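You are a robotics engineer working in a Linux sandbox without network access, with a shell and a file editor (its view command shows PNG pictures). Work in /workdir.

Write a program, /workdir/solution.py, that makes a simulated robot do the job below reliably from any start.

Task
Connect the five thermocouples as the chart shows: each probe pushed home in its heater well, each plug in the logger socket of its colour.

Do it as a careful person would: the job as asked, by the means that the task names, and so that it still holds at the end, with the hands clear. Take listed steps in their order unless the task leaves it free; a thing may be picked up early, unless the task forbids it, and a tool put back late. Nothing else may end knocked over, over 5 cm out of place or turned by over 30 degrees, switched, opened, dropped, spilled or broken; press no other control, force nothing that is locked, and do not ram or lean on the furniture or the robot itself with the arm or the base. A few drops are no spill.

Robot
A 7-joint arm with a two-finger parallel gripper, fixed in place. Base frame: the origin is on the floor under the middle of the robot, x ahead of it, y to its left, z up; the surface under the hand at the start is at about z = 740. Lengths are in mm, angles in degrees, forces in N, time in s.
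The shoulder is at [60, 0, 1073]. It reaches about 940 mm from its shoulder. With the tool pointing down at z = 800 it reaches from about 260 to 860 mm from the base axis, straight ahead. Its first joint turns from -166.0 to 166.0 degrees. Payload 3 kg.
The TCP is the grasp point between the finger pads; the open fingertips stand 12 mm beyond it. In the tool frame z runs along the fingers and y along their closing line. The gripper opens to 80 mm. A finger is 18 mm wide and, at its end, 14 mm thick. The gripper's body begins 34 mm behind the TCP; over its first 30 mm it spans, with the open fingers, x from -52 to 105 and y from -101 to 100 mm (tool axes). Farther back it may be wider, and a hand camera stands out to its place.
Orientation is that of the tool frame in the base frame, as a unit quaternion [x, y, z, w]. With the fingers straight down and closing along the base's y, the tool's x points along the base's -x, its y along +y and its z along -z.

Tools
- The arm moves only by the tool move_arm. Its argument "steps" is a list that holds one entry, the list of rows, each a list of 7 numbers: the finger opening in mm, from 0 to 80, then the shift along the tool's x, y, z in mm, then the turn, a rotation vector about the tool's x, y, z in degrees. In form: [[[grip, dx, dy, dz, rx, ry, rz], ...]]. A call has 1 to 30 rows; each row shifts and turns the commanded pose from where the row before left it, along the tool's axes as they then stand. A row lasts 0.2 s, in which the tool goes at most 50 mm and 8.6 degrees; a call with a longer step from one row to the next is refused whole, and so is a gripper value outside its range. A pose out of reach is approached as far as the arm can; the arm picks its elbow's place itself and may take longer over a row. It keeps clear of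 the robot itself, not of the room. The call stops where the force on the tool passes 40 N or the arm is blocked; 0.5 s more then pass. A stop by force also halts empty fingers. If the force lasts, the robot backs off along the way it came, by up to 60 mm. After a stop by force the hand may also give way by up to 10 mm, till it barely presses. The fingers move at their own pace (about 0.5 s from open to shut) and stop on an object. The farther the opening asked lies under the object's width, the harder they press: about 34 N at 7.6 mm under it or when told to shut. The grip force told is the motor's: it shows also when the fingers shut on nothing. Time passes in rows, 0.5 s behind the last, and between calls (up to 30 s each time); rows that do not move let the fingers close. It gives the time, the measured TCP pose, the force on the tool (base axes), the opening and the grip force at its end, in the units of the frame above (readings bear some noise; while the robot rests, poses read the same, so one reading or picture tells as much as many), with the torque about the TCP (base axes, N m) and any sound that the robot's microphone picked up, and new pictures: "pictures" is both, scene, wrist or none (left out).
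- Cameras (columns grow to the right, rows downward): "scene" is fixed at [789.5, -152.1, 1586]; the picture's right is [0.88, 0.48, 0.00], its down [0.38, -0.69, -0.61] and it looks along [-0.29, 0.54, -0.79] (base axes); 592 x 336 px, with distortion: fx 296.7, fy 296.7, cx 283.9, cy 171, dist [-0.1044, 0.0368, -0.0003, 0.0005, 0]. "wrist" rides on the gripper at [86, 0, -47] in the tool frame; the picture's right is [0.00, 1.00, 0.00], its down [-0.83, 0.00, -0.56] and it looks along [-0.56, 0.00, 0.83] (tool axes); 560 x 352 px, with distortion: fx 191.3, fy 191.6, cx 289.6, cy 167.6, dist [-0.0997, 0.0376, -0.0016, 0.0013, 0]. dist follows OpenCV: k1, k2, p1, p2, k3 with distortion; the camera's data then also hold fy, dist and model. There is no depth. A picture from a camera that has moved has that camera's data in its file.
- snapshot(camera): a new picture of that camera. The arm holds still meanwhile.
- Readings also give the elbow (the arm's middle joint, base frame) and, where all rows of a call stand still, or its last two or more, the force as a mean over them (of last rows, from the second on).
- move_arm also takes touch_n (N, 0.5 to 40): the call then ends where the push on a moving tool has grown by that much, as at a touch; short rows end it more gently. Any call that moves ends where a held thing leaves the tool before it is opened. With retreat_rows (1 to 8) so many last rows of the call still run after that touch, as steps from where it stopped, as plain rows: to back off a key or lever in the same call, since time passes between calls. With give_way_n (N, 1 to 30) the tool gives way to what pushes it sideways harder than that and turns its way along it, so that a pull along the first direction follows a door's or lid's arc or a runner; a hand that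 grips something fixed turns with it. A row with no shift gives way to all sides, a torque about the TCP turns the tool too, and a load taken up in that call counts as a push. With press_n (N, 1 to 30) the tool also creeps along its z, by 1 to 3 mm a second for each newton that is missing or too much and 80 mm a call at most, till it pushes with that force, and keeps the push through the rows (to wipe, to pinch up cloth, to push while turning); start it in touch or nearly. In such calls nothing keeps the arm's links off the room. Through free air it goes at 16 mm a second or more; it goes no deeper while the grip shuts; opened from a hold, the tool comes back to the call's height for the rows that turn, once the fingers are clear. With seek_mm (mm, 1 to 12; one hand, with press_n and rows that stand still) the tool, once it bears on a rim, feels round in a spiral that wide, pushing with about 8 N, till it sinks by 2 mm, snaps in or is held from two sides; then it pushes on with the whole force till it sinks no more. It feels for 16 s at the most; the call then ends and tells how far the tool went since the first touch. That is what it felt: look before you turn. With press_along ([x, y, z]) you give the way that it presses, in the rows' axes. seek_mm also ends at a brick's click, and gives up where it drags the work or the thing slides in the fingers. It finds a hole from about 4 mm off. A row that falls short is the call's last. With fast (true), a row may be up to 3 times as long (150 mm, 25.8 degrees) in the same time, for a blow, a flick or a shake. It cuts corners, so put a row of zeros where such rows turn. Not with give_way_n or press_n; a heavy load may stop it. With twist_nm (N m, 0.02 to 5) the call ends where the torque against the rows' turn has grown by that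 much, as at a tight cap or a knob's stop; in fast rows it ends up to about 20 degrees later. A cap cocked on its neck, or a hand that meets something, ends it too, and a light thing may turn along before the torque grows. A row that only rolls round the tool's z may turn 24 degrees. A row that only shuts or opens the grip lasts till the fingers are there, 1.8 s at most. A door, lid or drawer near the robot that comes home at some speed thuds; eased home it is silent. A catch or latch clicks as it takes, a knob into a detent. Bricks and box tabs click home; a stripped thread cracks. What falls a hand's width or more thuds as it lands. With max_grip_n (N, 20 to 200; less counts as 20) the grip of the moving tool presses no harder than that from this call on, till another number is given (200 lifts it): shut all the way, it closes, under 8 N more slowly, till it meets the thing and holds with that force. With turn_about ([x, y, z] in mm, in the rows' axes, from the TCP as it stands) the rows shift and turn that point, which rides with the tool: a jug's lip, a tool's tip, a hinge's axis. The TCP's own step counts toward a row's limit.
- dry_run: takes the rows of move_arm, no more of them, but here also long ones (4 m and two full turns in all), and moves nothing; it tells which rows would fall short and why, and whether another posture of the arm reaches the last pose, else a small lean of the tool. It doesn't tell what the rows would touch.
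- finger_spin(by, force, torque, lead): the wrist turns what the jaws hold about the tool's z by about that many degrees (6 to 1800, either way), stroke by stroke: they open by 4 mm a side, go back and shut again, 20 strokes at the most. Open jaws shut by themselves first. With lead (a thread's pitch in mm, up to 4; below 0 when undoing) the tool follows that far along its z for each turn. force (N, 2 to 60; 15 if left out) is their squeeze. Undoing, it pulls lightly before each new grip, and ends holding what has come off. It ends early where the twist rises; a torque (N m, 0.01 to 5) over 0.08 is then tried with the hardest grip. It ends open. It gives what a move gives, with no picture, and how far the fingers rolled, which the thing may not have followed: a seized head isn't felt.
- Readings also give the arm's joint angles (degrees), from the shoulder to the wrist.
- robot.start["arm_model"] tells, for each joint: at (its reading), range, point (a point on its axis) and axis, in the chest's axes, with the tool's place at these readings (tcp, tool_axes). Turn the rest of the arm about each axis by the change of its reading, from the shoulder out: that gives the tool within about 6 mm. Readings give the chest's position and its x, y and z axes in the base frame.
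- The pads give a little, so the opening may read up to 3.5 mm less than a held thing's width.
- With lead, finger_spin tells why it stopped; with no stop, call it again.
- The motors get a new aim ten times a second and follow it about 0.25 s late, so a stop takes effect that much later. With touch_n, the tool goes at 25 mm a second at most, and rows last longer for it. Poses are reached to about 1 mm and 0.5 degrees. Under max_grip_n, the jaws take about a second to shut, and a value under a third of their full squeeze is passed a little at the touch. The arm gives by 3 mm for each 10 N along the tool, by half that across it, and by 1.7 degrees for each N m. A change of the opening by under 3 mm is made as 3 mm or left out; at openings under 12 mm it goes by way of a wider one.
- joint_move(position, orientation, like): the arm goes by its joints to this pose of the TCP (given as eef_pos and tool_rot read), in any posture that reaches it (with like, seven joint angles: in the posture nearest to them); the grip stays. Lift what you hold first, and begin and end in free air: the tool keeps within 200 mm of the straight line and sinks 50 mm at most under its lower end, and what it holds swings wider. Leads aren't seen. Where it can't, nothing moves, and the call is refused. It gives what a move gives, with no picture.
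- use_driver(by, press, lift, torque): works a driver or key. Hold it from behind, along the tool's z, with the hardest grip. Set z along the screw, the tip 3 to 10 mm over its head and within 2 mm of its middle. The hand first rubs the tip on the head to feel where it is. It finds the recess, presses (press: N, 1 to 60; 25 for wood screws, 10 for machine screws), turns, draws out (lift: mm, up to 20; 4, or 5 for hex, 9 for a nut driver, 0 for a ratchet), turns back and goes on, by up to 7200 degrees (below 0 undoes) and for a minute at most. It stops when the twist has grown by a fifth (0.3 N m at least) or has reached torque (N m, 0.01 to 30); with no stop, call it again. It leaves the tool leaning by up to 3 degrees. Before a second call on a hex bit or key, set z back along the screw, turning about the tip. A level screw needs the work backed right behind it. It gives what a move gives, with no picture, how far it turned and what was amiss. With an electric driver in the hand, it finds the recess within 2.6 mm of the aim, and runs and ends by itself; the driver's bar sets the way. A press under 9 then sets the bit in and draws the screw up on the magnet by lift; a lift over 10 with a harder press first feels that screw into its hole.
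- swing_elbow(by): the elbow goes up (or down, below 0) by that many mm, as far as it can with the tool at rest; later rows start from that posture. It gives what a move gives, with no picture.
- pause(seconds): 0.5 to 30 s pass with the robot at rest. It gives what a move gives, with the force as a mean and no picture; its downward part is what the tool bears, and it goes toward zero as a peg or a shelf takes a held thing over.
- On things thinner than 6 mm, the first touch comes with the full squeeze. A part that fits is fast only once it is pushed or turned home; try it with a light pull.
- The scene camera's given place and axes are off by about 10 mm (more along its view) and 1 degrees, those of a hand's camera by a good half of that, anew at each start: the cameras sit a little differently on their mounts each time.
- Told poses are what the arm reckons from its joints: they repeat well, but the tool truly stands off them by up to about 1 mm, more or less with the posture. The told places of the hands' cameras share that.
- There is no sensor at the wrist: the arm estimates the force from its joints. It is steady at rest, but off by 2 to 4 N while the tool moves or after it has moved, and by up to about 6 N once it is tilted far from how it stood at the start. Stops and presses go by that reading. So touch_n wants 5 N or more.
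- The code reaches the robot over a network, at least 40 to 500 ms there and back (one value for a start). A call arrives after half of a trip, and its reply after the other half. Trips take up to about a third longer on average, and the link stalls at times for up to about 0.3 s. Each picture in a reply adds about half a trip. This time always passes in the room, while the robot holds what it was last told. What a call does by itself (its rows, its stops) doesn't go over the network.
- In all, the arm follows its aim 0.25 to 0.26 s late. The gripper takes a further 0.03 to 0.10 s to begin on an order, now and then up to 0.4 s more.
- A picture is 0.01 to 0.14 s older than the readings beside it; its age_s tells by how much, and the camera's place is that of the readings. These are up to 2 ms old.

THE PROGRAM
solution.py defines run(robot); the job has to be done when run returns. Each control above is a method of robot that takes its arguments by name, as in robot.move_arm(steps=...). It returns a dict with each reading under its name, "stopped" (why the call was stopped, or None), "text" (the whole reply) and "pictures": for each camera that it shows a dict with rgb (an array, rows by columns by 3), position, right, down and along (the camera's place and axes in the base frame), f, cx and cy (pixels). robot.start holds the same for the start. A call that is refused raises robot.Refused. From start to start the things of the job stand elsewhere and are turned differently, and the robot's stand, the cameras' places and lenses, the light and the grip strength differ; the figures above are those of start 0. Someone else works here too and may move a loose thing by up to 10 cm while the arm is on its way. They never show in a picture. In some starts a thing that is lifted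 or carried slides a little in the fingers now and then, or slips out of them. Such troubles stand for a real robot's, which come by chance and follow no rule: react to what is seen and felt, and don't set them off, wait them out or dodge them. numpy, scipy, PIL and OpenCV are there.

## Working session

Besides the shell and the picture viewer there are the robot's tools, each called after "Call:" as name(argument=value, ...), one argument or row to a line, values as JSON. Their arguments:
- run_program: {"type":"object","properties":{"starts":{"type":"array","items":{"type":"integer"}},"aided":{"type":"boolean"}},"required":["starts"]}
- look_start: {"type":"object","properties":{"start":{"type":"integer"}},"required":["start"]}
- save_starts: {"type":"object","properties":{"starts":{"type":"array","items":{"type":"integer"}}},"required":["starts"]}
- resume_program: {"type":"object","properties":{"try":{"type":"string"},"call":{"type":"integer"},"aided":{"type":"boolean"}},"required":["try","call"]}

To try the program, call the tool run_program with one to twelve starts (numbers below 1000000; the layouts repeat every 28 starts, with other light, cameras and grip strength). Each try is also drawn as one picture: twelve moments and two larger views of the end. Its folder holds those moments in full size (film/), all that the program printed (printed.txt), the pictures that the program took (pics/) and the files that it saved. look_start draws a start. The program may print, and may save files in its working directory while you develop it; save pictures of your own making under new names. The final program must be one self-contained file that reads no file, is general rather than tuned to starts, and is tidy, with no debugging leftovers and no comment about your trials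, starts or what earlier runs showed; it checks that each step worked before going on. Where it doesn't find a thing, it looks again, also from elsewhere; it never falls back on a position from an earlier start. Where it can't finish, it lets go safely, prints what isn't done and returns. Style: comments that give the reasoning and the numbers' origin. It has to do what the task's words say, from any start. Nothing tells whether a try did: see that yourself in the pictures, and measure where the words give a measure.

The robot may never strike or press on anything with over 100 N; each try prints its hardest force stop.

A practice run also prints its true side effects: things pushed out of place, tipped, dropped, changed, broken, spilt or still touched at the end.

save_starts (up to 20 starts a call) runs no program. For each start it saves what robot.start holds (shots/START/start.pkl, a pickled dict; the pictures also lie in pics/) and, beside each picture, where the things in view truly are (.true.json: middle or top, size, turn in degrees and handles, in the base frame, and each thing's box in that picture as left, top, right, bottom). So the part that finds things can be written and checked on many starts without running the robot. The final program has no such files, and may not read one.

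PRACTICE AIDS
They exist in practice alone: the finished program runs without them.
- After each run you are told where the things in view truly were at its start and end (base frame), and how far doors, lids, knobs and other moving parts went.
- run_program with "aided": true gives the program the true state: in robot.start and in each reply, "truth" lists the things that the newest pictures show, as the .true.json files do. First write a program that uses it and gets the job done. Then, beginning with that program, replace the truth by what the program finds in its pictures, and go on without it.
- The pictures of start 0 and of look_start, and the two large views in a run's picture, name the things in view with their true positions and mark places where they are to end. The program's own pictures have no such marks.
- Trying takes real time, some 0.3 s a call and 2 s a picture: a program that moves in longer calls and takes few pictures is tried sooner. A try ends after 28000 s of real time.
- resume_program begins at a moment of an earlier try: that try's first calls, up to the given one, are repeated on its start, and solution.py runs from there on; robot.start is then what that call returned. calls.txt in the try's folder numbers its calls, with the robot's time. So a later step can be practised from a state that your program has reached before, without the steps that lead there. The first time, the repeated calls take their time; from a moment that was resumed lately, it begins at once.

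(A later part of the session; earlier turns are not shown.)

```bash
cd /workdir && cat src/50_plan.py
```

```text
# ---------------------------------------------------------------- planning

HOVER = 55.0          # the last look is taken from this far above a grasp
PROBE_LEAN = 45.0
TOW_HEIGHT = 8.0      # fingers that draw a cable pass over other cables


class Grasp:
    """A tool pose, the opening to come down with, and the width of the catch."""

    def __init__(self, pose, opening, width):
        self.pose, self.opening, self.width = pose, opening, width

    def moved(self, pose):
        return Grasp(pose, self.opening, self.width)

    def resembles(self, other):
        change = self.pose.inverse() @ other.pose
        return np.linalg.norm(change.p) < 3 and np.linalg.norm(turn_vector(change.R)) < 7

    def raised(self, by):
        return self.pose.shifted(UP * by), winding(self.pose)


def as_held(part, tool):
    """A part with its pose in the tool frame, once the closing pads have
    centred it and squared it up."""
    lying = tool.inverse() @ part.pose
    if abs(lying.y[1]) < 0.7:
        return Part(part.colour, part.shape, lying)
    along = unit(lying.x * [1, 0, 1])
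    across = np.array([0, 1.0 if part.shape is PROBE else np.sign(lying.y[1]), 0])
    return Part(part.colour, part.shape,
                Pose(lying.p * [1, 0, 1], np.stack([along, across, np.cross(along, across)], 1)))


def fingertips_at(point, axes, height):
    """The tool pose whose lowest fingertip edge is at this height over point."""
    drop = FINGER_TIP * abs(axes[2, 2]) + FINGER_HALF_WIDTH * abs(axes[2, 0])
    ahead = axes[:, 2] * [1, 1, 0] * FINGER_TIP / 2
    return Pose(point * [1, 1, 0] - ahead + UP * (height + drop), axes)


def floor_under(height):
    """The surface at about this height, not counting a cable or two on it."""
    for floor in TABLE_Z + np.array([0.0, LOGGER_SIZE[2], WELL_HEIGHT]):
        if abs(height - floor) < 8:
            return floor
    return max(height, TABLE_Z)


def underside(part):
    return floor_under(part.pose.p[2] - np.abs(part.pose.R[2, 1:]) @ part.shape.half[1:])


def working_grasps(part):
    """Grasps from which a part can go straight into its seat, best first.

    A plug is taken across its width with the camera behind it. A probe has to
    be tipped upright, and the hand fits neither flat on the table nor flat
    over the logger: so it leans half of the way when it takes the probe, and
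    the other half at the well. The camera is then on the tip's side."""
    azimuth, floor, width = azimuth_of(part.pose.x), underside(part), 2 * part.shape.half[1]
    if part.shape is PLUG:
        # At 5 mm up the fingers pass over cables that lie beside the plug.
        for lean, gap, opening in itertools.product((0, 20), (1.5, 5.0), (39, 33)):
            yield Grasp(fingertips_at(part.pose.at(-1, 0, 0), tool_axes(azimuth, lean), floor + gap), opening, width)
    else:
        for skew, opening in itertools.product((0, 8, -8), (28, 22)):
            axes = tool_axes(azimuth + skew + 180, PROBE_LEAN, azimuth + skew)
            yield Grasp(fingertips_at(part.pose.p, axes, floor + 0.8), opening + abs(skew) / 4, width)


def moving_grasps(part):
    """Grasps that are good enough to put a part somewhere else."""
    outward, azimuth = azimuth_of(part.pose.p - SHOULDER), azimuth_of(part.pose.x)
    length, width, _ = 2 * part.shape.half

    def across(skews, leans):
        for gap, skew, lean, back in itertools.product((1.0, 4.0), skews, leans, (0, 180)):
            heading = azimuth + skew + back
            toward = heading if abs(wrap(heading - outward)) < 90 else heading + 180
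            yield Grasp(fingertips_at(part.pose.p, tool_axes(heading, lean, toward), underside(part) + gap),
                        width + 10 + abs(skew) / 2.2, width)

    yield from across((0,) if part.shape is PLUG else (0, 15, -15, 30, -30), (0, 25))
    # Beside the equipment the hand only fits lengthwise. It then takes the end
    # faces just above the nose and the relief; leaning, it gets a whole corner of a plug.
    for lean, toward, heading in itertools.product((20, 32, 10, 2), (90, -90), (90, -90)):
        axes = tool_axes(azimuth + heading, lean, azimuth + toward)
        above, downhill = RELIEF_RADIUS, 0.0
        if part.shape is PLUG:
            above = max(above, PIN_GAP / 2 * np.sin(np.radians(lean)) + PIN_RADIUS)
            downhill = -6 * np.sign(axes[2, 0])
        yield Grasp(Pose(part.pose.p + axes @ [downhill, 0, -FINGER_TIP - above - 0.4], axes), length + 8, length)
    yield from across((0, 15, -15), (10, 30, 38))


class Room:
    """What the hand has to keep clear of, and the plans that follow from it."""

    def __init__(self, bench):
        self.bench = bench
        self.fixed = list(fixtures(bench).values())
        self.loose, self.seated = {}, {}       # Parts by (colour, shape)

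    def seat(self, colour, shape):
        """The part as it sits when it is home."""
        if shape is PLUG:
            logger, middle = self.bench.logger, SOCKET_HOLES[self.bench.socket_of[colour]].mean(0)
            pose = Pose(logger.to_world(middle) - logger.x * shape.half[0], logger.R)
        else:
            heater, well = self.bench.heater, WELLS[self.bench.well_of[colour]]
            pose = Pose(heater.to_world(well) + UP * shape.half[0], heater.R @ turn([0, 90, 0]))
        return Part(colour, shape, pose)

    def note_seated(self, seat):
        self.seated[seat.key] = seat
        self.loose.pop(seat.key, None)

    def solids(self, but=None):
        parts = {**self.loose, **self.seated}
        return self.fixed + [part.box() for key, part in parts.items()
                             if but is None or key != but.key]

    def fits(self, pose, opening, solids, margin=6.0, finger_margin=1.0, load=()):
        body = pose.to_world(HAND_POINTS)
        fingers = pose.to_world(np.concatenate([finger_points(opening), np.reshape(load, (-1, 3))]))
        return body[:, 2].min() > TABLE_Z + 5 and all(
            box.distance(pose.p) > 300 or (box.distance(fingers).min() > finger_margin
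                                           and box.distance(body).min() > margin) for box in solids)

    def allows(self, grasp, solids, spare=0.0):
        return (in_reach(grasp.pose, 10 + 2 * spare) and winding(grasp.pose) is not None
                and self.fits(grasp.pose, grasp.opening, solids, 6 + spare, 1 + spare / 2))

    def uncluttered(self, grasp, scene, colour, body=None):
        """True if the fingers would catch nothing besides what they go for."""
        pose, half_width = grasp.pose, grasp.width / 2
        tips = pose.to_world([[-FINGER_HALF_WIDTH, 0, FINGER_TIP], [FINGER_HALF_WIDTH, 0, FINGER_TIP]])
        lowest = tips[:, 2].min()
        middle = tips[tips[:, 2] < lowest + 4].mean(0)
        along = unit(np.cross(pose.y, UP))
        ys = span(-grasp.opening / 2 - 14, grasp.opening / 2 + 14, 1.5)
        floor = grid(middle * [1, 1, 0] + UP * (floor_under(lowest - 4) + CABLE_RADIUS),
                     pose.y, along, ys, span(-11, 11, 1.5))
        others = [name for name in COLOURS if name != colour]
        checks = [(name, floor[:, abs(ys) < half_width - 2.5] + UP * 13) for name in others if name != "black"]
        if lowest - floor[0, 0, 2] < CABLE_RADIUS + 0.4:
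            # A part's own shadow and side reach some 4 mm beyond it.
            checks += [(name, floor[:, abs(ys) > half_width + (4.5 if name in (colour, "black") else 0)])
                       for name in COLOURS]
        return all((scene.looks(name, points, beside=body if name == colour else None) > 0.33).sum() < 4
                   for name, points in checks if points.size)

    def clutter(self, scene, colours):
        """The points of the table that leads of these colours lie on."""
        logger = self.bench.logger
        top = grid(logger.at(0, 0, CABLE_RADIUS), logger.x, logger.y,
                   span(TABLE_EDGE, 260, 2.5), span(-560, 560, 2.5))
        return np.r_[top[np.any([scene.looks(name, top) > 0.33 for name in colours], 0)], [SHOULDER]]

    def grasps(self, choices, part, scene=None):
        """The choices that fit; with a scene, only those clear of cables."""
        solids = self.solids(part)
        return (grasp for grasp in choices(part) if self.allows(grasp, solids)
                and (scene is None or self.uncluttered(grasp, scene, part.colour, part.box())))

    def handy(self, part, solids):
        """True if a part left here can be taken even if it settles a bit off."""
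        place = self.bench.logger.to_local(part.pose.p)
        nose = self.bench.logger.to_local(part.pose.at(part.shape.half[0] + part.shape.nose, 0, 0))
        return place[0] > TABLE_EDGE + 55 and nose[0] > TABLE_EDGE and all(
            self.allows(next(working_grasps(Part(part.colour, part.shape, part.pose @ upright(np.zeros(3), yaw)))),
                        solids, 10) for yaw in (0, 12, -12))

    def resting_places(self, part, scene):
        """Free places to lay a part where it is handy, the nearest first."""
        logger, solids = self.bench.logger, self.solids(part)
        key = (part.colour, PROBE if part.shape is PLUG else PLUG)
        anchor = (self.seated.get(key) or self.loose.get(key) or part).tail
        # A probe's cable goes along with it; half of a plug's stays where it lies.
        clutter = cKDTree(self.clutter(scene, [c for c in COLOURS if c != part.colour or part.shape is PLUG]))
        places = grid(logger.at(0, 0, part.shape.half[2]), logger.x, logger.y,
                      span(-120, 160, 20), span(-440, 440, 20)).reshape(-1, 3)
        onward = np.linalg.norm(places - logger.at(-70, 0, 0), axis=1) * (part.shape is PLUG)
        choices = []
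        for change in span(-180, 165, 15):
            way = level(azimuth_of(part.pose.x) + change)
            reach = np.linalg.norm(places - 60 * way - anchor, axis=1)
            gap = np.min([clutter.query(places + k * way)[0] for k in (-15, 0, 15)]
                         + [box.distance(places + k * way) for box in solids for k in (-25, 0, 40)], 0)
            # In mm of carrying: a degree of turning counts 1, a mm too near other things 10.
            carried = np.linalg.norm(places - part.pose.p, axis=1)
            cost = carried + 0.3 * onward + abs(change) + 10 * np.maximum(38 - gap, 0)
            choices += [(cost[i], i, change)
                        for i in np.flatnonzero((gap > 16) & (reach < CABLE_LENGTH - 90) & (carried > 35))]
        for _, i, change in sorted(choices):
            laid = Part(part.colour, part.shape, upright(places[i], azimuth_of(part.pose.x) + change))
            if self.handy(laid, solids):
                yield laid, change

    def pinches(self, colour, cable, seen, scene):
        """(index, grasp) for points of a traced cable, from its start on."""
        solids = self.solids()
        for i in range(3, len(cable) - 2, 2):
            point, along = cable[i], cable[i + 2] - cable[i - 2]
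            if (seen[i - 1:i + 2].min() < 0.25 or self.bench.logger.to_local(point)[0] < TABLE_EDGE + 8
                    or point[2] > cable[0, 2] + 15):
                continue
            for skew, back in itertools.product((0, 25, -25), (180, 0)):
                axes = tool_axes(azimuth_of(along) + back + skew)
                grasp = Grasp(fingertips_at(point, axes, max(TABLE_Z, point[2] - 9)), 15 + abs(skew) / 3,
                              2 * CABLE_RADIUS + 0.5 + abs(skew) / 2.5)
                if self.allows(grasp, solids) and self.uncluttered(grasp, scene, colour):
                    yield i, grasp
                    break

    def tows(self, part, scene):
        """(grasp, pull, outcome) that draw a part by its cable, the most promising
        first. The pulls are nearly straight, as a cable drawn sideways springs back."""
        cable, seen = scene.cable(part)
        solids, logger, start = self.solids(part), self.bench.logger, part.pose.p
        clutter, width = cKDTree(self.clutter(scene, set(COLOURS) - {part.colour})), part.shape.half[1]
        least, plans = max(40, part.free + 20) if part.covered else 40, []
        for i, grasp in list(self.pinches(part.colour, cable, seen, scene))[:16:2]:
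            for veer, length in itertools.product(span(-30, 30, 10), span(40, 180, 20)):
                pull = length * level(azimuth_of(cable[i] - start) + veer)
                way = (cable[i] + pull - start) * [1, 1, 0]
                travel = np.linalg.norm(way) - TRACE_STEP * i - np.linalg.norm(part.tail - start)
                track = start + np.outer(span(0, travel, 5), unit(way))
                if (travel > least and logger.to_local(track[-1])[0] > TABLE_EDGE + 70
                        and logger.to_local(start + way)[0] > TABLE_EDGE - 20):
                    # In mm of pulling: what scrapes along the equipment, runs over other
                    # leads or ends near them; a far pinch makes the outcome less sure.
                    scrape = np.maximum(width + 5 - np.min([box.distance(track) for box in self.fixed], 0), 0)
                    gaps = clutter.query(track)[0]
                    cost = (length + 2 * (i + abs(veer)) + 2 * scrape.sum() + 8 * (gaps < width).sum()
                            + 8 * max(30 - gaps[-1], 0))
                    laid = Part(part.colour, part.shape, upright(
                        track[-1] * [1, 1, 0] + UP * (TABLE_Z + part.shape.half[2]), azimuth_of(-way)))
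                    # Needing a second tow is as bad as 250 mm more.
                    plans += [(cost + 250 * (not final), final, grasp, pull, laid) for final in (True, False)]
        for _, final, grasp, pull, laid in sorted(plans, key=lambda plan: plan[0]):
            if (not final or any(self.allows(g, self.fixed, 6) for g in moving_grasps(laid))) and all(
                    self.allows(grasp.moved(grasp.pose.shifted(UP * TOW_HEIGHT + t * pull)), solids)
                    for t in span(0, 1, 0.125)):
                yield grasp, pull, laid

    def route(self, start, goal, opening, held=None):
        """A path between two (pose, heading): up, across and down, as low as
        clears everything. The hand turns upright, so that the ends of its
        body cannot dip under a cable."""
        (first, facing), (last, heading) = start, goal
        solids = self.solids(held)
        load = () if held is None else held.pose.to_world(
            np.r_[held.shape.corners, [[held.shape.half[0] + held.shape.nose, 0, 0]]])
        # A plug goes round the logger's corner, so that its cable stays on the table.
        (u, v, _), (_, bound, _) = self.bench.logger.to_local([first.p, last.p])
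        corner = self.bench.logger.at(-70, np.clip(v, -190, 190), 0)
        rounding = held is not None and held.shape is PLUG and u > -70 and abs(bound) < min(abs(v), 190)
        places = np.array([first.p] + [corner] * bool(rounding) + [last.p]) * [1, 1, 0]
        covered = np.cumsum(np.r_[0, np.linalg.norm(np.diff(places, axis=0), axis=1) + 1e-3])
        headings = facing + (heading - facing) * covered / covered[-1]
        lowest = max(first.p[2], last.p[2])
        for height in span(lowest, max(lowest, TABLE_Z + 340), 15):
            stops = places + UP * height
            if held is not None:
                # Rising at a slant keeps the cable slack.
                stops[0] += min(0.7 * (height - first.p[2]), covered[1] / 2) * unit(places[1] - places[0])
            path = [upright_stop(p, h) for p, h in zip(stops, headings)]
            if abs(heading - facing) < 25:
                path[0], path[-1] = (Pose(stops[0], first.R), facing), (Pose(stops[-1], last.R), heading)
            path.append(goal)
            if all(self.fits(p, opening, solids, *((14, 14) if p.p[2] > height - 1 else (4, 1)), load)
                   for p, _ in list(along_path(start, path, 20, 10))[1:]):
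                return path
        raise Trouble("there is no free way for the hand")

    def delivery(self, start, held):
        """The path that brings a lifted part to just before its seat."""
        logger, seat = self.bench.logger, self.seat(held.colour, held.shape)
        before = (seat.pose @ held.pose.inverse()).shifted(-seat.pose.x * (held.shape.nose + 20))
        if held.shape is PROBE:
            before = before.shifted(-logger.x * 50)
        return self.route(start, (before, winding(before)), 2 * held.shape.half[1], held)
```

```bash
cd /workdir && cat src/60_job.py
```

```text
# ---------------------------------------------------------------- the job

MAX_STEPS, MAX_ROUNDS = 6, 3
MAX_OUT = {PLUG: 1.25, PROBE: 2.0}     # twice the error of measuring how far a part stands out
SNAG_FORCE = 14.0          # well over the 6 N by which the reading drifts
# Where to try a nose: (in the plane between the pads, across it). A hole
# takes it from about 1.2 mm off.
TOUCHES = ([(0, 0), (2, 0), (-2, 0), (4, 0), (-4, 0), (6, 0), (-6, 0)]
           + list(itertools.product((1, -1), (1.7, -1.7))) + [(8, 0), (-8, 0), (10, 0), (-10, 0)])


class Job:
    def __init__(self, arm):
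        self.arm = arm
        self.bench = Bench(arm)
        self.room = Room(self.bench)
        self.held = None       # the Part in the fingers, posed in the tool frame
        self.taken = None      # the Grasp that picked it up
        self.failed = []       # Grasps that caught nothing, or the wrong thing
        self.unsure = set()    # parts that are in their seats, but maybe not home

    # -- getting about

    def go(self, *path, **options):
        stopped = self.arm.move(*path, **options)
        if stopped:
            raise Trouble("the hand was " + str(stopped))

    def route(self, goal):
        return self.room.route(self.arm.here, goal, max(self.arm.opening, self.arm.grip), self.held)

    def arrive(self, path, **options):
        """Follows a path, takes a picture and checks that the hand got there."""
        self.go(*path, settle=2, pictures=PICTURES, **options)
        miss = path[-1][0].inverse() @ self.arm.pose
        if np.linalg.norm(miss.p) > 8 or np.linalg.norm(turn_vector(miss.R)) > 4:
            raise Trouble("the arm fell short")

    # -- looking

    def sight(self):
        return Sight(self.arm.view(), self.bench)

    def views(self, eyes):
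        """The scene from these camera places, of which the first is high up."""
        arm, sights = self.arm, []
        arm.grip = 80.0
        for eye in eyes:
            pose = camera_pose(eye, azimuth_of(self.bench.logger.x))
            outward = unit((pose.p - SHOULDER) * [1, 1, 0])
            distance = (pose.p - SHOULDER) @ outward
            stop = upright_stop(pose.p + outward * max(330 - distance, 0), winding(pose))
            self.go(*self.route(stop), settle=2, pictures="wrist")
            if not sights and max(abs(arm.joints[[2, 4]])) > 35:
                arm.repose(*stop)
                arm.look()
            sights.append(self.sight())
        return Scene(sights, self.bench)

    def survey(self, centre):
        """Three views of a place, none from straight above it, where the
        ceiling light glares on the plugs. Notes the loose parts they show."""
        logger = self.bench.logger
        side = np.sign(logger.to_local(centre)[1] + 1e-6)
        scene = self.views([centre * [1, 1, 0] + logger.R @ [-back, side * out, TABLE_Z + height]
                            for back, out, height in ((190, 0, 310), (90, 70, 250), (110, -50, 250))])
        for key in itertools.product(COLOURS, (PLUG, PROBE)):
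            if key not in self.room.seated:
                part, known = scene.find(*key), self.room.loose.get(key)
                if known is not None and np.linalg.norm(known.pose.p - centre) < 200:
                    del self.room.loose[key]
                # A poor match does not oust what was seen somewhere else.
                if (part is not None and np.linalg.norm(part.pose.p - centre) < 330
                        and (part.match > 0.65 or key not in self.room.loose)):
                    part.free = scene.free_length(part)
                    self.room.loose[key] = part
        return scene

    def locate(self, colour, shape):
        """Looks where the part was last seen, then all round the logger."""
        key, logger = (colour, shape), self.bench.logger
        places = [logger.at(u, v, 0) for u, v in ((0, 0), (60, 280), (60, -280), (150, 440), (150, -440))]
        for _ in range(8):
            known = self.room.loose.get(key)
            if known is None and not places:
                break
            centre = known.pose.p if known else places.pop(0)
            scene = self.survey(centre)
            part = self.room.loose.get(key)
            if part is not None and np.linalg.norm(part.pose.p - centre) < 130:
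                return part, scene
        raise Trouble("it is nowhere to be seen")

    # -- taking and leaving

    def untried(self, grasps):
        """The first few grasps that have not failed before."""
        return itertools.islice((g for g in grasps if not any(map(g.resembles, self.failed))), 10)

    def can_reach(self, grasp, part=None, put=None):
        """Whether the arm really gets to a grasp, and with the part to its
        seat or to the Grasp that puts it down."""
        room, lifted = self.room, grasp.raised(HOVER)
        try:
            path = self.route(lifted) + [grasp.pose, lifted]
            if put is not None:
                path += room.route(lifted, put.raised(HOVER), grasp.width, as_held(part, grasp.pose)) + [put.pose]
            elif part is not None:
                held = as_held(part, grasp.pose)
                path += room.delivery(lifted, held) + [room.seat(*part.key).pose @ held.pose.inverse()]
        except Trouble:
            return False
        return self.arm.can_follow(*path)

    def hover(self, grasp):
        arm, pose = self.arm, grasp.pose
        path = self.route(grasp.raised(HOVER))
        # Fingers that point away from the robot bend the wrist back to its
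        # limit, unless the forearm is rolled over first.
        away = wrap(azimuth_of(pose.z) - azimuth_of(pose.p - SHOULDER))
        if angle_between(pose.z, -UP) > 40 and abs(away) < 45 and np.linalg.norm(pose.p - SHOULDER) < 830:
            high, heading = grasp.raised(TABLE_Z + 230 - pose.p[2])
            if arm.repose(high, heading, 135 if heading < azimuth_of(pose.p - SHOULDER) else -135):
                path = [grasp.raised(HOVER)]
        arm.grip = grasp.opening
        self.arrive(path)

    def lower(self, pose, feel=False):
        """Down to a pose, the last of the way gently; False if something is in
        the way. To feel for the table it aims 5 mm lower: the arm gives 3 mm
        before it senses 10 N."""
        stopped = self.arm.move(pose.shifted(UP * 18), step=12)
        if not stopped:
            stopped = self.arm.move(pose.shifted(-UP * 5 * feel), step=2.5, touch_n=9)
        down = self.arm.pose.p[2] < pose.p[2] + 4.5
        if stopped:
            self.arm.move(self.arm.pose.shifted(UP * 0.6))
        return down

    def take(self, part, grasp):
        """Picks a part up and lifts it."""
        arm = self.arm
        self.failed.append(grasp)
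        self.hover(grasp)
        # It may have been moved since the survey, so it is measured afresh.
        now = fit_part([self.sight()], part, (6, 6, 0.3, 0.01, 10 if part.tilt > 1 else 0.3, 10), (9, 6, 3, 2))
        shift = now.pose.p - part.pose.p
        skew = wrap(azimuth_of(now.pose.x) - azimuth_of(part.pose.x))
        debug("hover", round(now.match, 2), shift.round(1), round(skew, 1))
        pose = upright(now.pose.p * [1, 1, 0], skew) @ grasp.pose.shifted(-part.pose.p * [1, 1, 0])
        if (now.match < 0.4 or np.linalg.norm(shift) > 6 or abs(skew) > 12
                or not self.room.fits(pose, grasp.opening, self.room.fixed, 1, -1)):
            raise Trouble("it is not where it was seen")
        self.close(grasp.moved(pose), now)
        self.go(arm.pose.shifted(UP * HOVER), step=12, settle=2, pictures=PICTURES)
        self.check_grip()
        self.failed.pop()
        debug("held", truly(arm, self.held, True))

    def close(self, grasp, part):
        """From above a grasp, down and onto the part."""
        if not self.lower(grasp.pose):
            raise Trouble("the fingers did not get all the way down")
        self.arm.set_grip(0, pictures=PICTURES)
        self.taken = grasp.moved(self.arm.pose)
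        self.check_grip()
        self.held = as_held(part, self.arm.pose)

    def check_grip(self):
        # The pads give by up to 3.5 mm.
        if not -4 < self.arm.opening - self.taken.width < 1.5:
            raise Trouble(f"the fingers are {self.arm.opening:.1f} mm apart")

    def put_down(self, grasp):
        self.arrive(self.route(grasp.raised(30)), step=20, touch_n=SNAG_FORCE)
        self.lower(grasp.pose)
        self.let_go(grasp.opening)

    def let_go(self, opening):
        self.held = None
        self.arm.set_grip(opening)
        self.arm.move(self.arm.pose.shifted(-self.arm.pose.z * HOVER), step=12, settle=2, pictures=PICTURES)

    def recover(self):
        """Empties the hand, if possible where it took its load, and raises it."""
        arm = self.arm
        if self.held is not None and arm.opening > 1:
            heading, lean = heading_and_lean(self.taken.pose.R)
            # The full lean of a probe grasp may need a posture that the arm has left since.
            axes = turn(lean * (0.6 if np.linalg.norm(lean) > 40 else 1)) @ tool_axes(heading)
            try:
                return self.put_down(self.taken.moved(Pose(self.taken.pose.p + UP, axes)))
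            except Trouble as trouble:
                print("while laying it back:", trouble)
            below = [arm.pose.shifted(-UP * drop) for drop in span(0, max(arm.pose.p[2] - TABLE_Z - 16, 5), 5)]
            arm.move(*itertools.takewhile(lambda pose: self.room.fits(pose, arm.opening, self.room.solids(self.held)),
                                          below), touch_n=9)
        self.let_go(min(arm.opening + 12, 80) if arm.grip == 0 else arm.grip)

    # -- making a part handy

    def shift(self, part, scene, grasps):
        """Lays a part down where it is handy; False if it cannot be taken."""
        grasps = list(itertools.islice(filter(self.can_reach, self.untried(grasps)), 4))
        solids = self.room.solids(part)
        for laid, change in itertools.islice(self.room.resting_places(part, scene), 25 if grasps else 0):
            for grasp in grasps:
                # The part squares up to the fingers, so their skew counts as turned already.
                skew = wrap(4 * (winding(grasp.pose) - azimuth_of(part.pose.x))) / 4
                spin = turn(UP * (change - skew))
                offset = grasp.pose.p - part.pose.p * [1, 1, 0] - UP * (underside(part) - TABLE_Z - 1)
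                put = grasp.moved(Pose(laid.pose.p * [1, 1, 0] + spin @ offset, spin @ grasp.pose.R))
                if (self.room.allows(put, solids) and abs(winding(put.pose) - winding(grasp.pose)) < 185
                        and self.can_reach(grasp, part, put)):
                    debug("shift", self.bench.logger.to_local(laid.pose.p).round(), change, "w", grasp.width)
                    self.take(part, grasp)
                    self.put_down(put)
                    self.room.loose[part.key] = laid
                    return True
        return False

    def tow(self, part, scene):
        """Draws a part out by its cable; False if that cannot be done."""
        plans = (plan for plan in self.room.tows(part, scene) if not any(map(plan[0].resembles, self.failed)))
        for grasp, pull, laid in itertools.islice(plans, 6):
            if self.can_reach(grasp):
                self.failed.append(grasp)
                debug("tow", self.bench.logger.to_local(grasp.pose.p).round(), (pull @ self.bench.logger.R).round())
                self.hover(grasp)
                if self.lower(grasp.pose, feel=True):
                    self.arm.set_grip(0)
                if not 0.5 < self.arm.opening < 5:
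                    raise Trouble("the fingers missed the cable")
                start = self.arm.pose.shifted(UP * TOW_HEIGHT)
                self.room.loose[part.key] = laid
                self.arm.move(start, start.shifted(pull), step=5, touch_n=12)
                self.let_go(grasp.opening)
                return True
        return False

    # -- seating

    def depth(self, seat):
        """How far the held part still is from home."""
        return float((seat.pose.p - (self.arm.pose @ self.held.pose).p) @ seat.pose.x)

    def enter(self, seat, home):
        """Gets the nose into its hole; returns how far off the aim that was.

        A part pivots easily between the pads, so its nose may be off in the
        plane between them, and rubbing it about would only pivot it more.
        It is set down lightly at one place after another instead."""
        arm, way, nose = self.arm, seat.pose.x, seat.shape.nose
        for swung, sideways in TOUCHES:
            offset = swung * np.cross(home.y, way) + sideways * home.y
            arm.move(home.shifted(offset - way * (nose + 5)), step=5, touch_n=9)
            arm.move(home.shifted(offset - way * (nose + 3)), home.shifted(offset - way * 0.4 * nose),
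                     step=1.5, touch_n=8)
            self.check_grip()
            debug("entered", swung, sideways, round(nose - self.depth(seat), 1), (arm.force @ seat.pose.R).round(1))
            if self.depth(seat) < 0.7 * nose:
                return offset
            self.go(arm.pose.shifted(-way * 4))
        raise Trouble("its hole was not found")

    def push(self, home, seat):
        """Pushes the held part on till it snaps home, and lets go."""
        # Push fits take up to 25 N, and the reading may be 6 N off.
        for force in (22, 35):
            if "snap" not in self.arm.heard:
                self.arm.move(home.shifted(seat.pose.x * 14), step=1.4, touch_n=force, pictures=PICTURES)
                debug("pushed", round(self.depth(seat), 1), (self.arm.force @ seat.pose.R).round(1), self.arm.heard)
        if "snap" in self.arm.heard:
            self.unsure.discard(seat.key)
        elif self.depth(seat) < 5:
            self.unsure.add(seat.key)
        else:
            raise Trouble("it does not go in")
        self.room.note_seated(seat)
        self.let_go(2 * seat.shape.half[1] + 9)

    def insert(self, seat):
        home = seat.pose @ self.held.pose.inverse()
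        before = home.shifted(-seat.pose.x * (seat.shape.nose + 14))
        self.go(before, step=10, touch_n=SNAG_FORCE, pictures=PICTURES)
        self.arm.heard = ""
        try:
            # On the way in the hand comes back over the hole, which sets the part straight.
            self.push(home.shifted(0.3 * self.enter(seat, home)), seat)
        except Trouble:
            self.arm.move(before, step=4)
            raise

    def seat(self, part, grasp):
        seat = self.room.seat(*part.key)
        self.take(part, grasp)
        self.arrive(self.room.delivery(self.arm.here, self.held), step=20, touch_n=SNAG_FORCE)
        debug("held", truly(self.arm, self.held, True))
        self.insert(seat)
        self.settle(seat)

    def standing_out(self, seat):
        """How far a part stands out of its seat, seen from where the hand is
        after letting it go; None if it is not there."""
        if seat.shape is PLUG:
            pose = Pose(seat.pose.p + UP * (HOVER + 8), tool_axes(azimuth_of(seat.pose.x)))
        else:
            axes = tool_axes(azimuth_of(self.bench.heater.x), PROBE_LEAN)
            pose = Pose(seat.pose.p - HOVER * axes[:, 2], axes)
        for aside in (0, 25, -25):
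            stop = pose.shifted(aside * pose.y + abs(aside) * UP)
            if np.linalg.norm(self.arm.pose.p - stop.p) > 22:
                self.arrive(self.route((stop, winding(stop))))
            sight = self.sight()
            out = sight.probe_out(seat) if seat.shape is PROBE else Scene([sight], self.bench).plug_out(seat)
            debug("out", out and round(out, 1), truly(self.arm, seat))
            if out is not None:
                return out
        return None

    def reseat(self, seat, swing):
        """Draws a part back and pushes it home again. A probe is turned
        meanwhile, so that a cable caught under its handle swings aside."""
        arm, plug = self.arm, seat.shape is PLUG
        heading = azimuth_of((self.bench.logger if plug else self.bench.heater).x)
        # So high on a handle, the palm clears the cables of the other probes.
        grasp = Grasp(Pose(seat.pose.p + UP * (7 if plug else 18), tool_axes(heading)),
                      2 * seat.shape.half[1] + 11, 2 * seat.shape.half[1])
        self.hover(grasp)
        self.close(grasp, seat)
        turned = Pose(arm.pose.p, tool_axes(heading + swing))
        # The arm gives up to 8 mm before the push fit does.
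        self.go(arm.pose.shifted(-seat.pose.x * 20), step=2, pictures=PICTURES)
        if plug:
            return self.insert(seat)
        arm.move((turned.shifted(UP * 20), heading + swing), swing=6, twist_nm=1.0, settle=2, pictures=PICTURES)
        arm.heard = ""
        self.push(Pose(turned.p, arm.pose.R), seat)

    def settle(self, seat):
        """Makes sure that a part is home: it also snaps in on top of a cable,
        and then stands out by 3 mm."""
        for swing in (100, -100, -100, None):
            out = self.standing_out(seat)
            if out is None:
                del self.room.seated[seat.key]
                self.unsure.discard(seat.key)
                raise Trouble("it is not in its seat")
            if out < MAX_OUT[seat.shape] and seat.key not in self.unsure:
                return
            self.unsure.add(seat.key)
            if swing:
                self.reseat(seat, swing)

    # -- the order of work

    def take_stock(self):
        """The colours in the order of plugging: on each side from the logger
        outward, so that each cable is laid on top of those before it."""
        logger, outward = self.bench.logger, dict.fromkeys(COLOURS, 999.0)
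        for side in (-1, 1):
            self.survey(logger.at(60, side * 280, 0))
        for (colour, shape), part in self.room.loose.items():
            if shape is PLUG:
                # Both the plug and the stretch of cable behind it count; to the left is above 0.
                leg = logger.to_local(part.pose.p - np.outer(span(0, CABLE_LENGTH / 2, 10), part.pose.x))
                distances = np.linalg.norm(leg - [-90, 0, 0], axis=1)
                outward[colour] = np.copysign(distances[0] + distances.min(), leg[0, 1]) / 2
        debug("outward", {k: round(v) for k, v in outward.items()})

        def urgency(colour):
            # Between the sides: a cable to an outer well passes the inner ones, so its probe should come later.
            beyond = sum(other / outward[colour] > 1 for other in outward.values())
            return beyond, abs(self.bench.well_of[colour] - 2)

        return sorted(COLOURS, key=urgency, reverse=True)

    def advance(self, key, steps):
        """One step with a part: seats it, or else makes it handy."""
        part, scene = self.locate(*key)
        debug("==", part.colour, part.shape.name, self.bench.logger.to_local(part.pose.p).round(), round(wrap(azimuth_of(part.pose.x) - azimuth_of(self.bench.logger.x))), round(part.match, 2), "free", part.free, truly(self.arm, part))
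        seat = self.room.seat(*key)
        if np.linalg.norm(part.pose.p - seat.pose.p) < 10:      # a cable only hid it
            return self.room.note_seated(seat)
        # A tilt is seen only roughly, so at first such a part is laid flat.
        if (not part.covered and part.tilt < 7 + 5 * steps
                and (part.shape is PROBE or scene.imprint(part) > MIN_IMPRINT)):
            for grasp in self.untried(self.room.grasps(working_grasps, part, scene)):
                if self.can_reach(grasp, part):
                    return self.seat(part, grasp)
        if not ((not part.covered and self.shift(part, scene, self.room.grasps(moving_grasps, part, scene)))
                or self.tow(part, scene) or self.shift(part, scene, self.room.grasps(moving_grasps, part))):
            raise Trouble("there is no way to take it")

    def attempt(self, key, action, *arguments):
        try:
            action(*arguments)
        except Trouble as trouble:
            print(f"{key[0]} {key[1].name}: {trouble}")
            self.recover()

    def connect(self, keys):
        for key in keys:
            for steps in range(MAX_STEPS):
                if key in self.room.seated or (steps > 1 and key not in self.room.loose):
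                    break
                self.attempt(key, self.advance, key, steps)

    def inspect(self):
        """Looks everything over from above, as later work may have pulled on
        a lead; returns the seated parts that need a closer look."""
        logger = self.bench.logger
        front = self.views([logger.at(*eye) for eye in ((-130, 0, 310), (-110, 60, 230), (-110, -60, 230))])
        back = self.views([logger.at(*eye) for eye in ((0, -60, 270), (0, 60, 270))])
        amiss = []
        for key, seat in self.room.seated.items():
            outs = [front.plug_out(seat)] if seat.shape is PLUG else [s.probe_out(seat) for s in back.sights]
            debug("inspect", key[0], key[1].name, outs)
            if key in self.unsure or not any(out is not None and out < MAX_OUT[seat.shape] for out in outs):
                amiss.append(seat)
        return amiss

    def undone(self):
        return [key for key in itertools.product(COLOURS, (PLUG, PROBE))
                if key not in self.room.seated or key in self.unsure]

    def work(self):
        """All plugs go first, as a connected lead hangs across the sockets
        beside its own. The probes go in reverse, so no two cables get linked."""
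        plugs = [(colour, PLUG) for colour in self.take_stock()]
        for _ in range(MAX_ROUNDS):
            self.failed.clear()
            self.connect(plugs + plugs)
            self.connect([(colour, PROBE) for colour, shape in reversed(self.room.seated) if shape is PLUG])
            for seat in self.inspect():
                self.attempt(seat.key, self.settle, seat)
            if not self.undone():
                break
        self.views([self.bench.logger.at(-150, 0, 330)])


def run(robot):
    try:
        job = Job(Arm(robot))
    except Trouble as trouble:
        return print("Nothing is connected:", trouble)
    try:
        job.work()
    except Trouble as trouble:
        print("Giving up:", trouble)
        job.recover()
    undone = [f"{colour} {shape.name}" for colour, shape in job.undone()]
    print("Not home: " + ", ".join(undone) if undone else "All five thermocouples are connected.")
```

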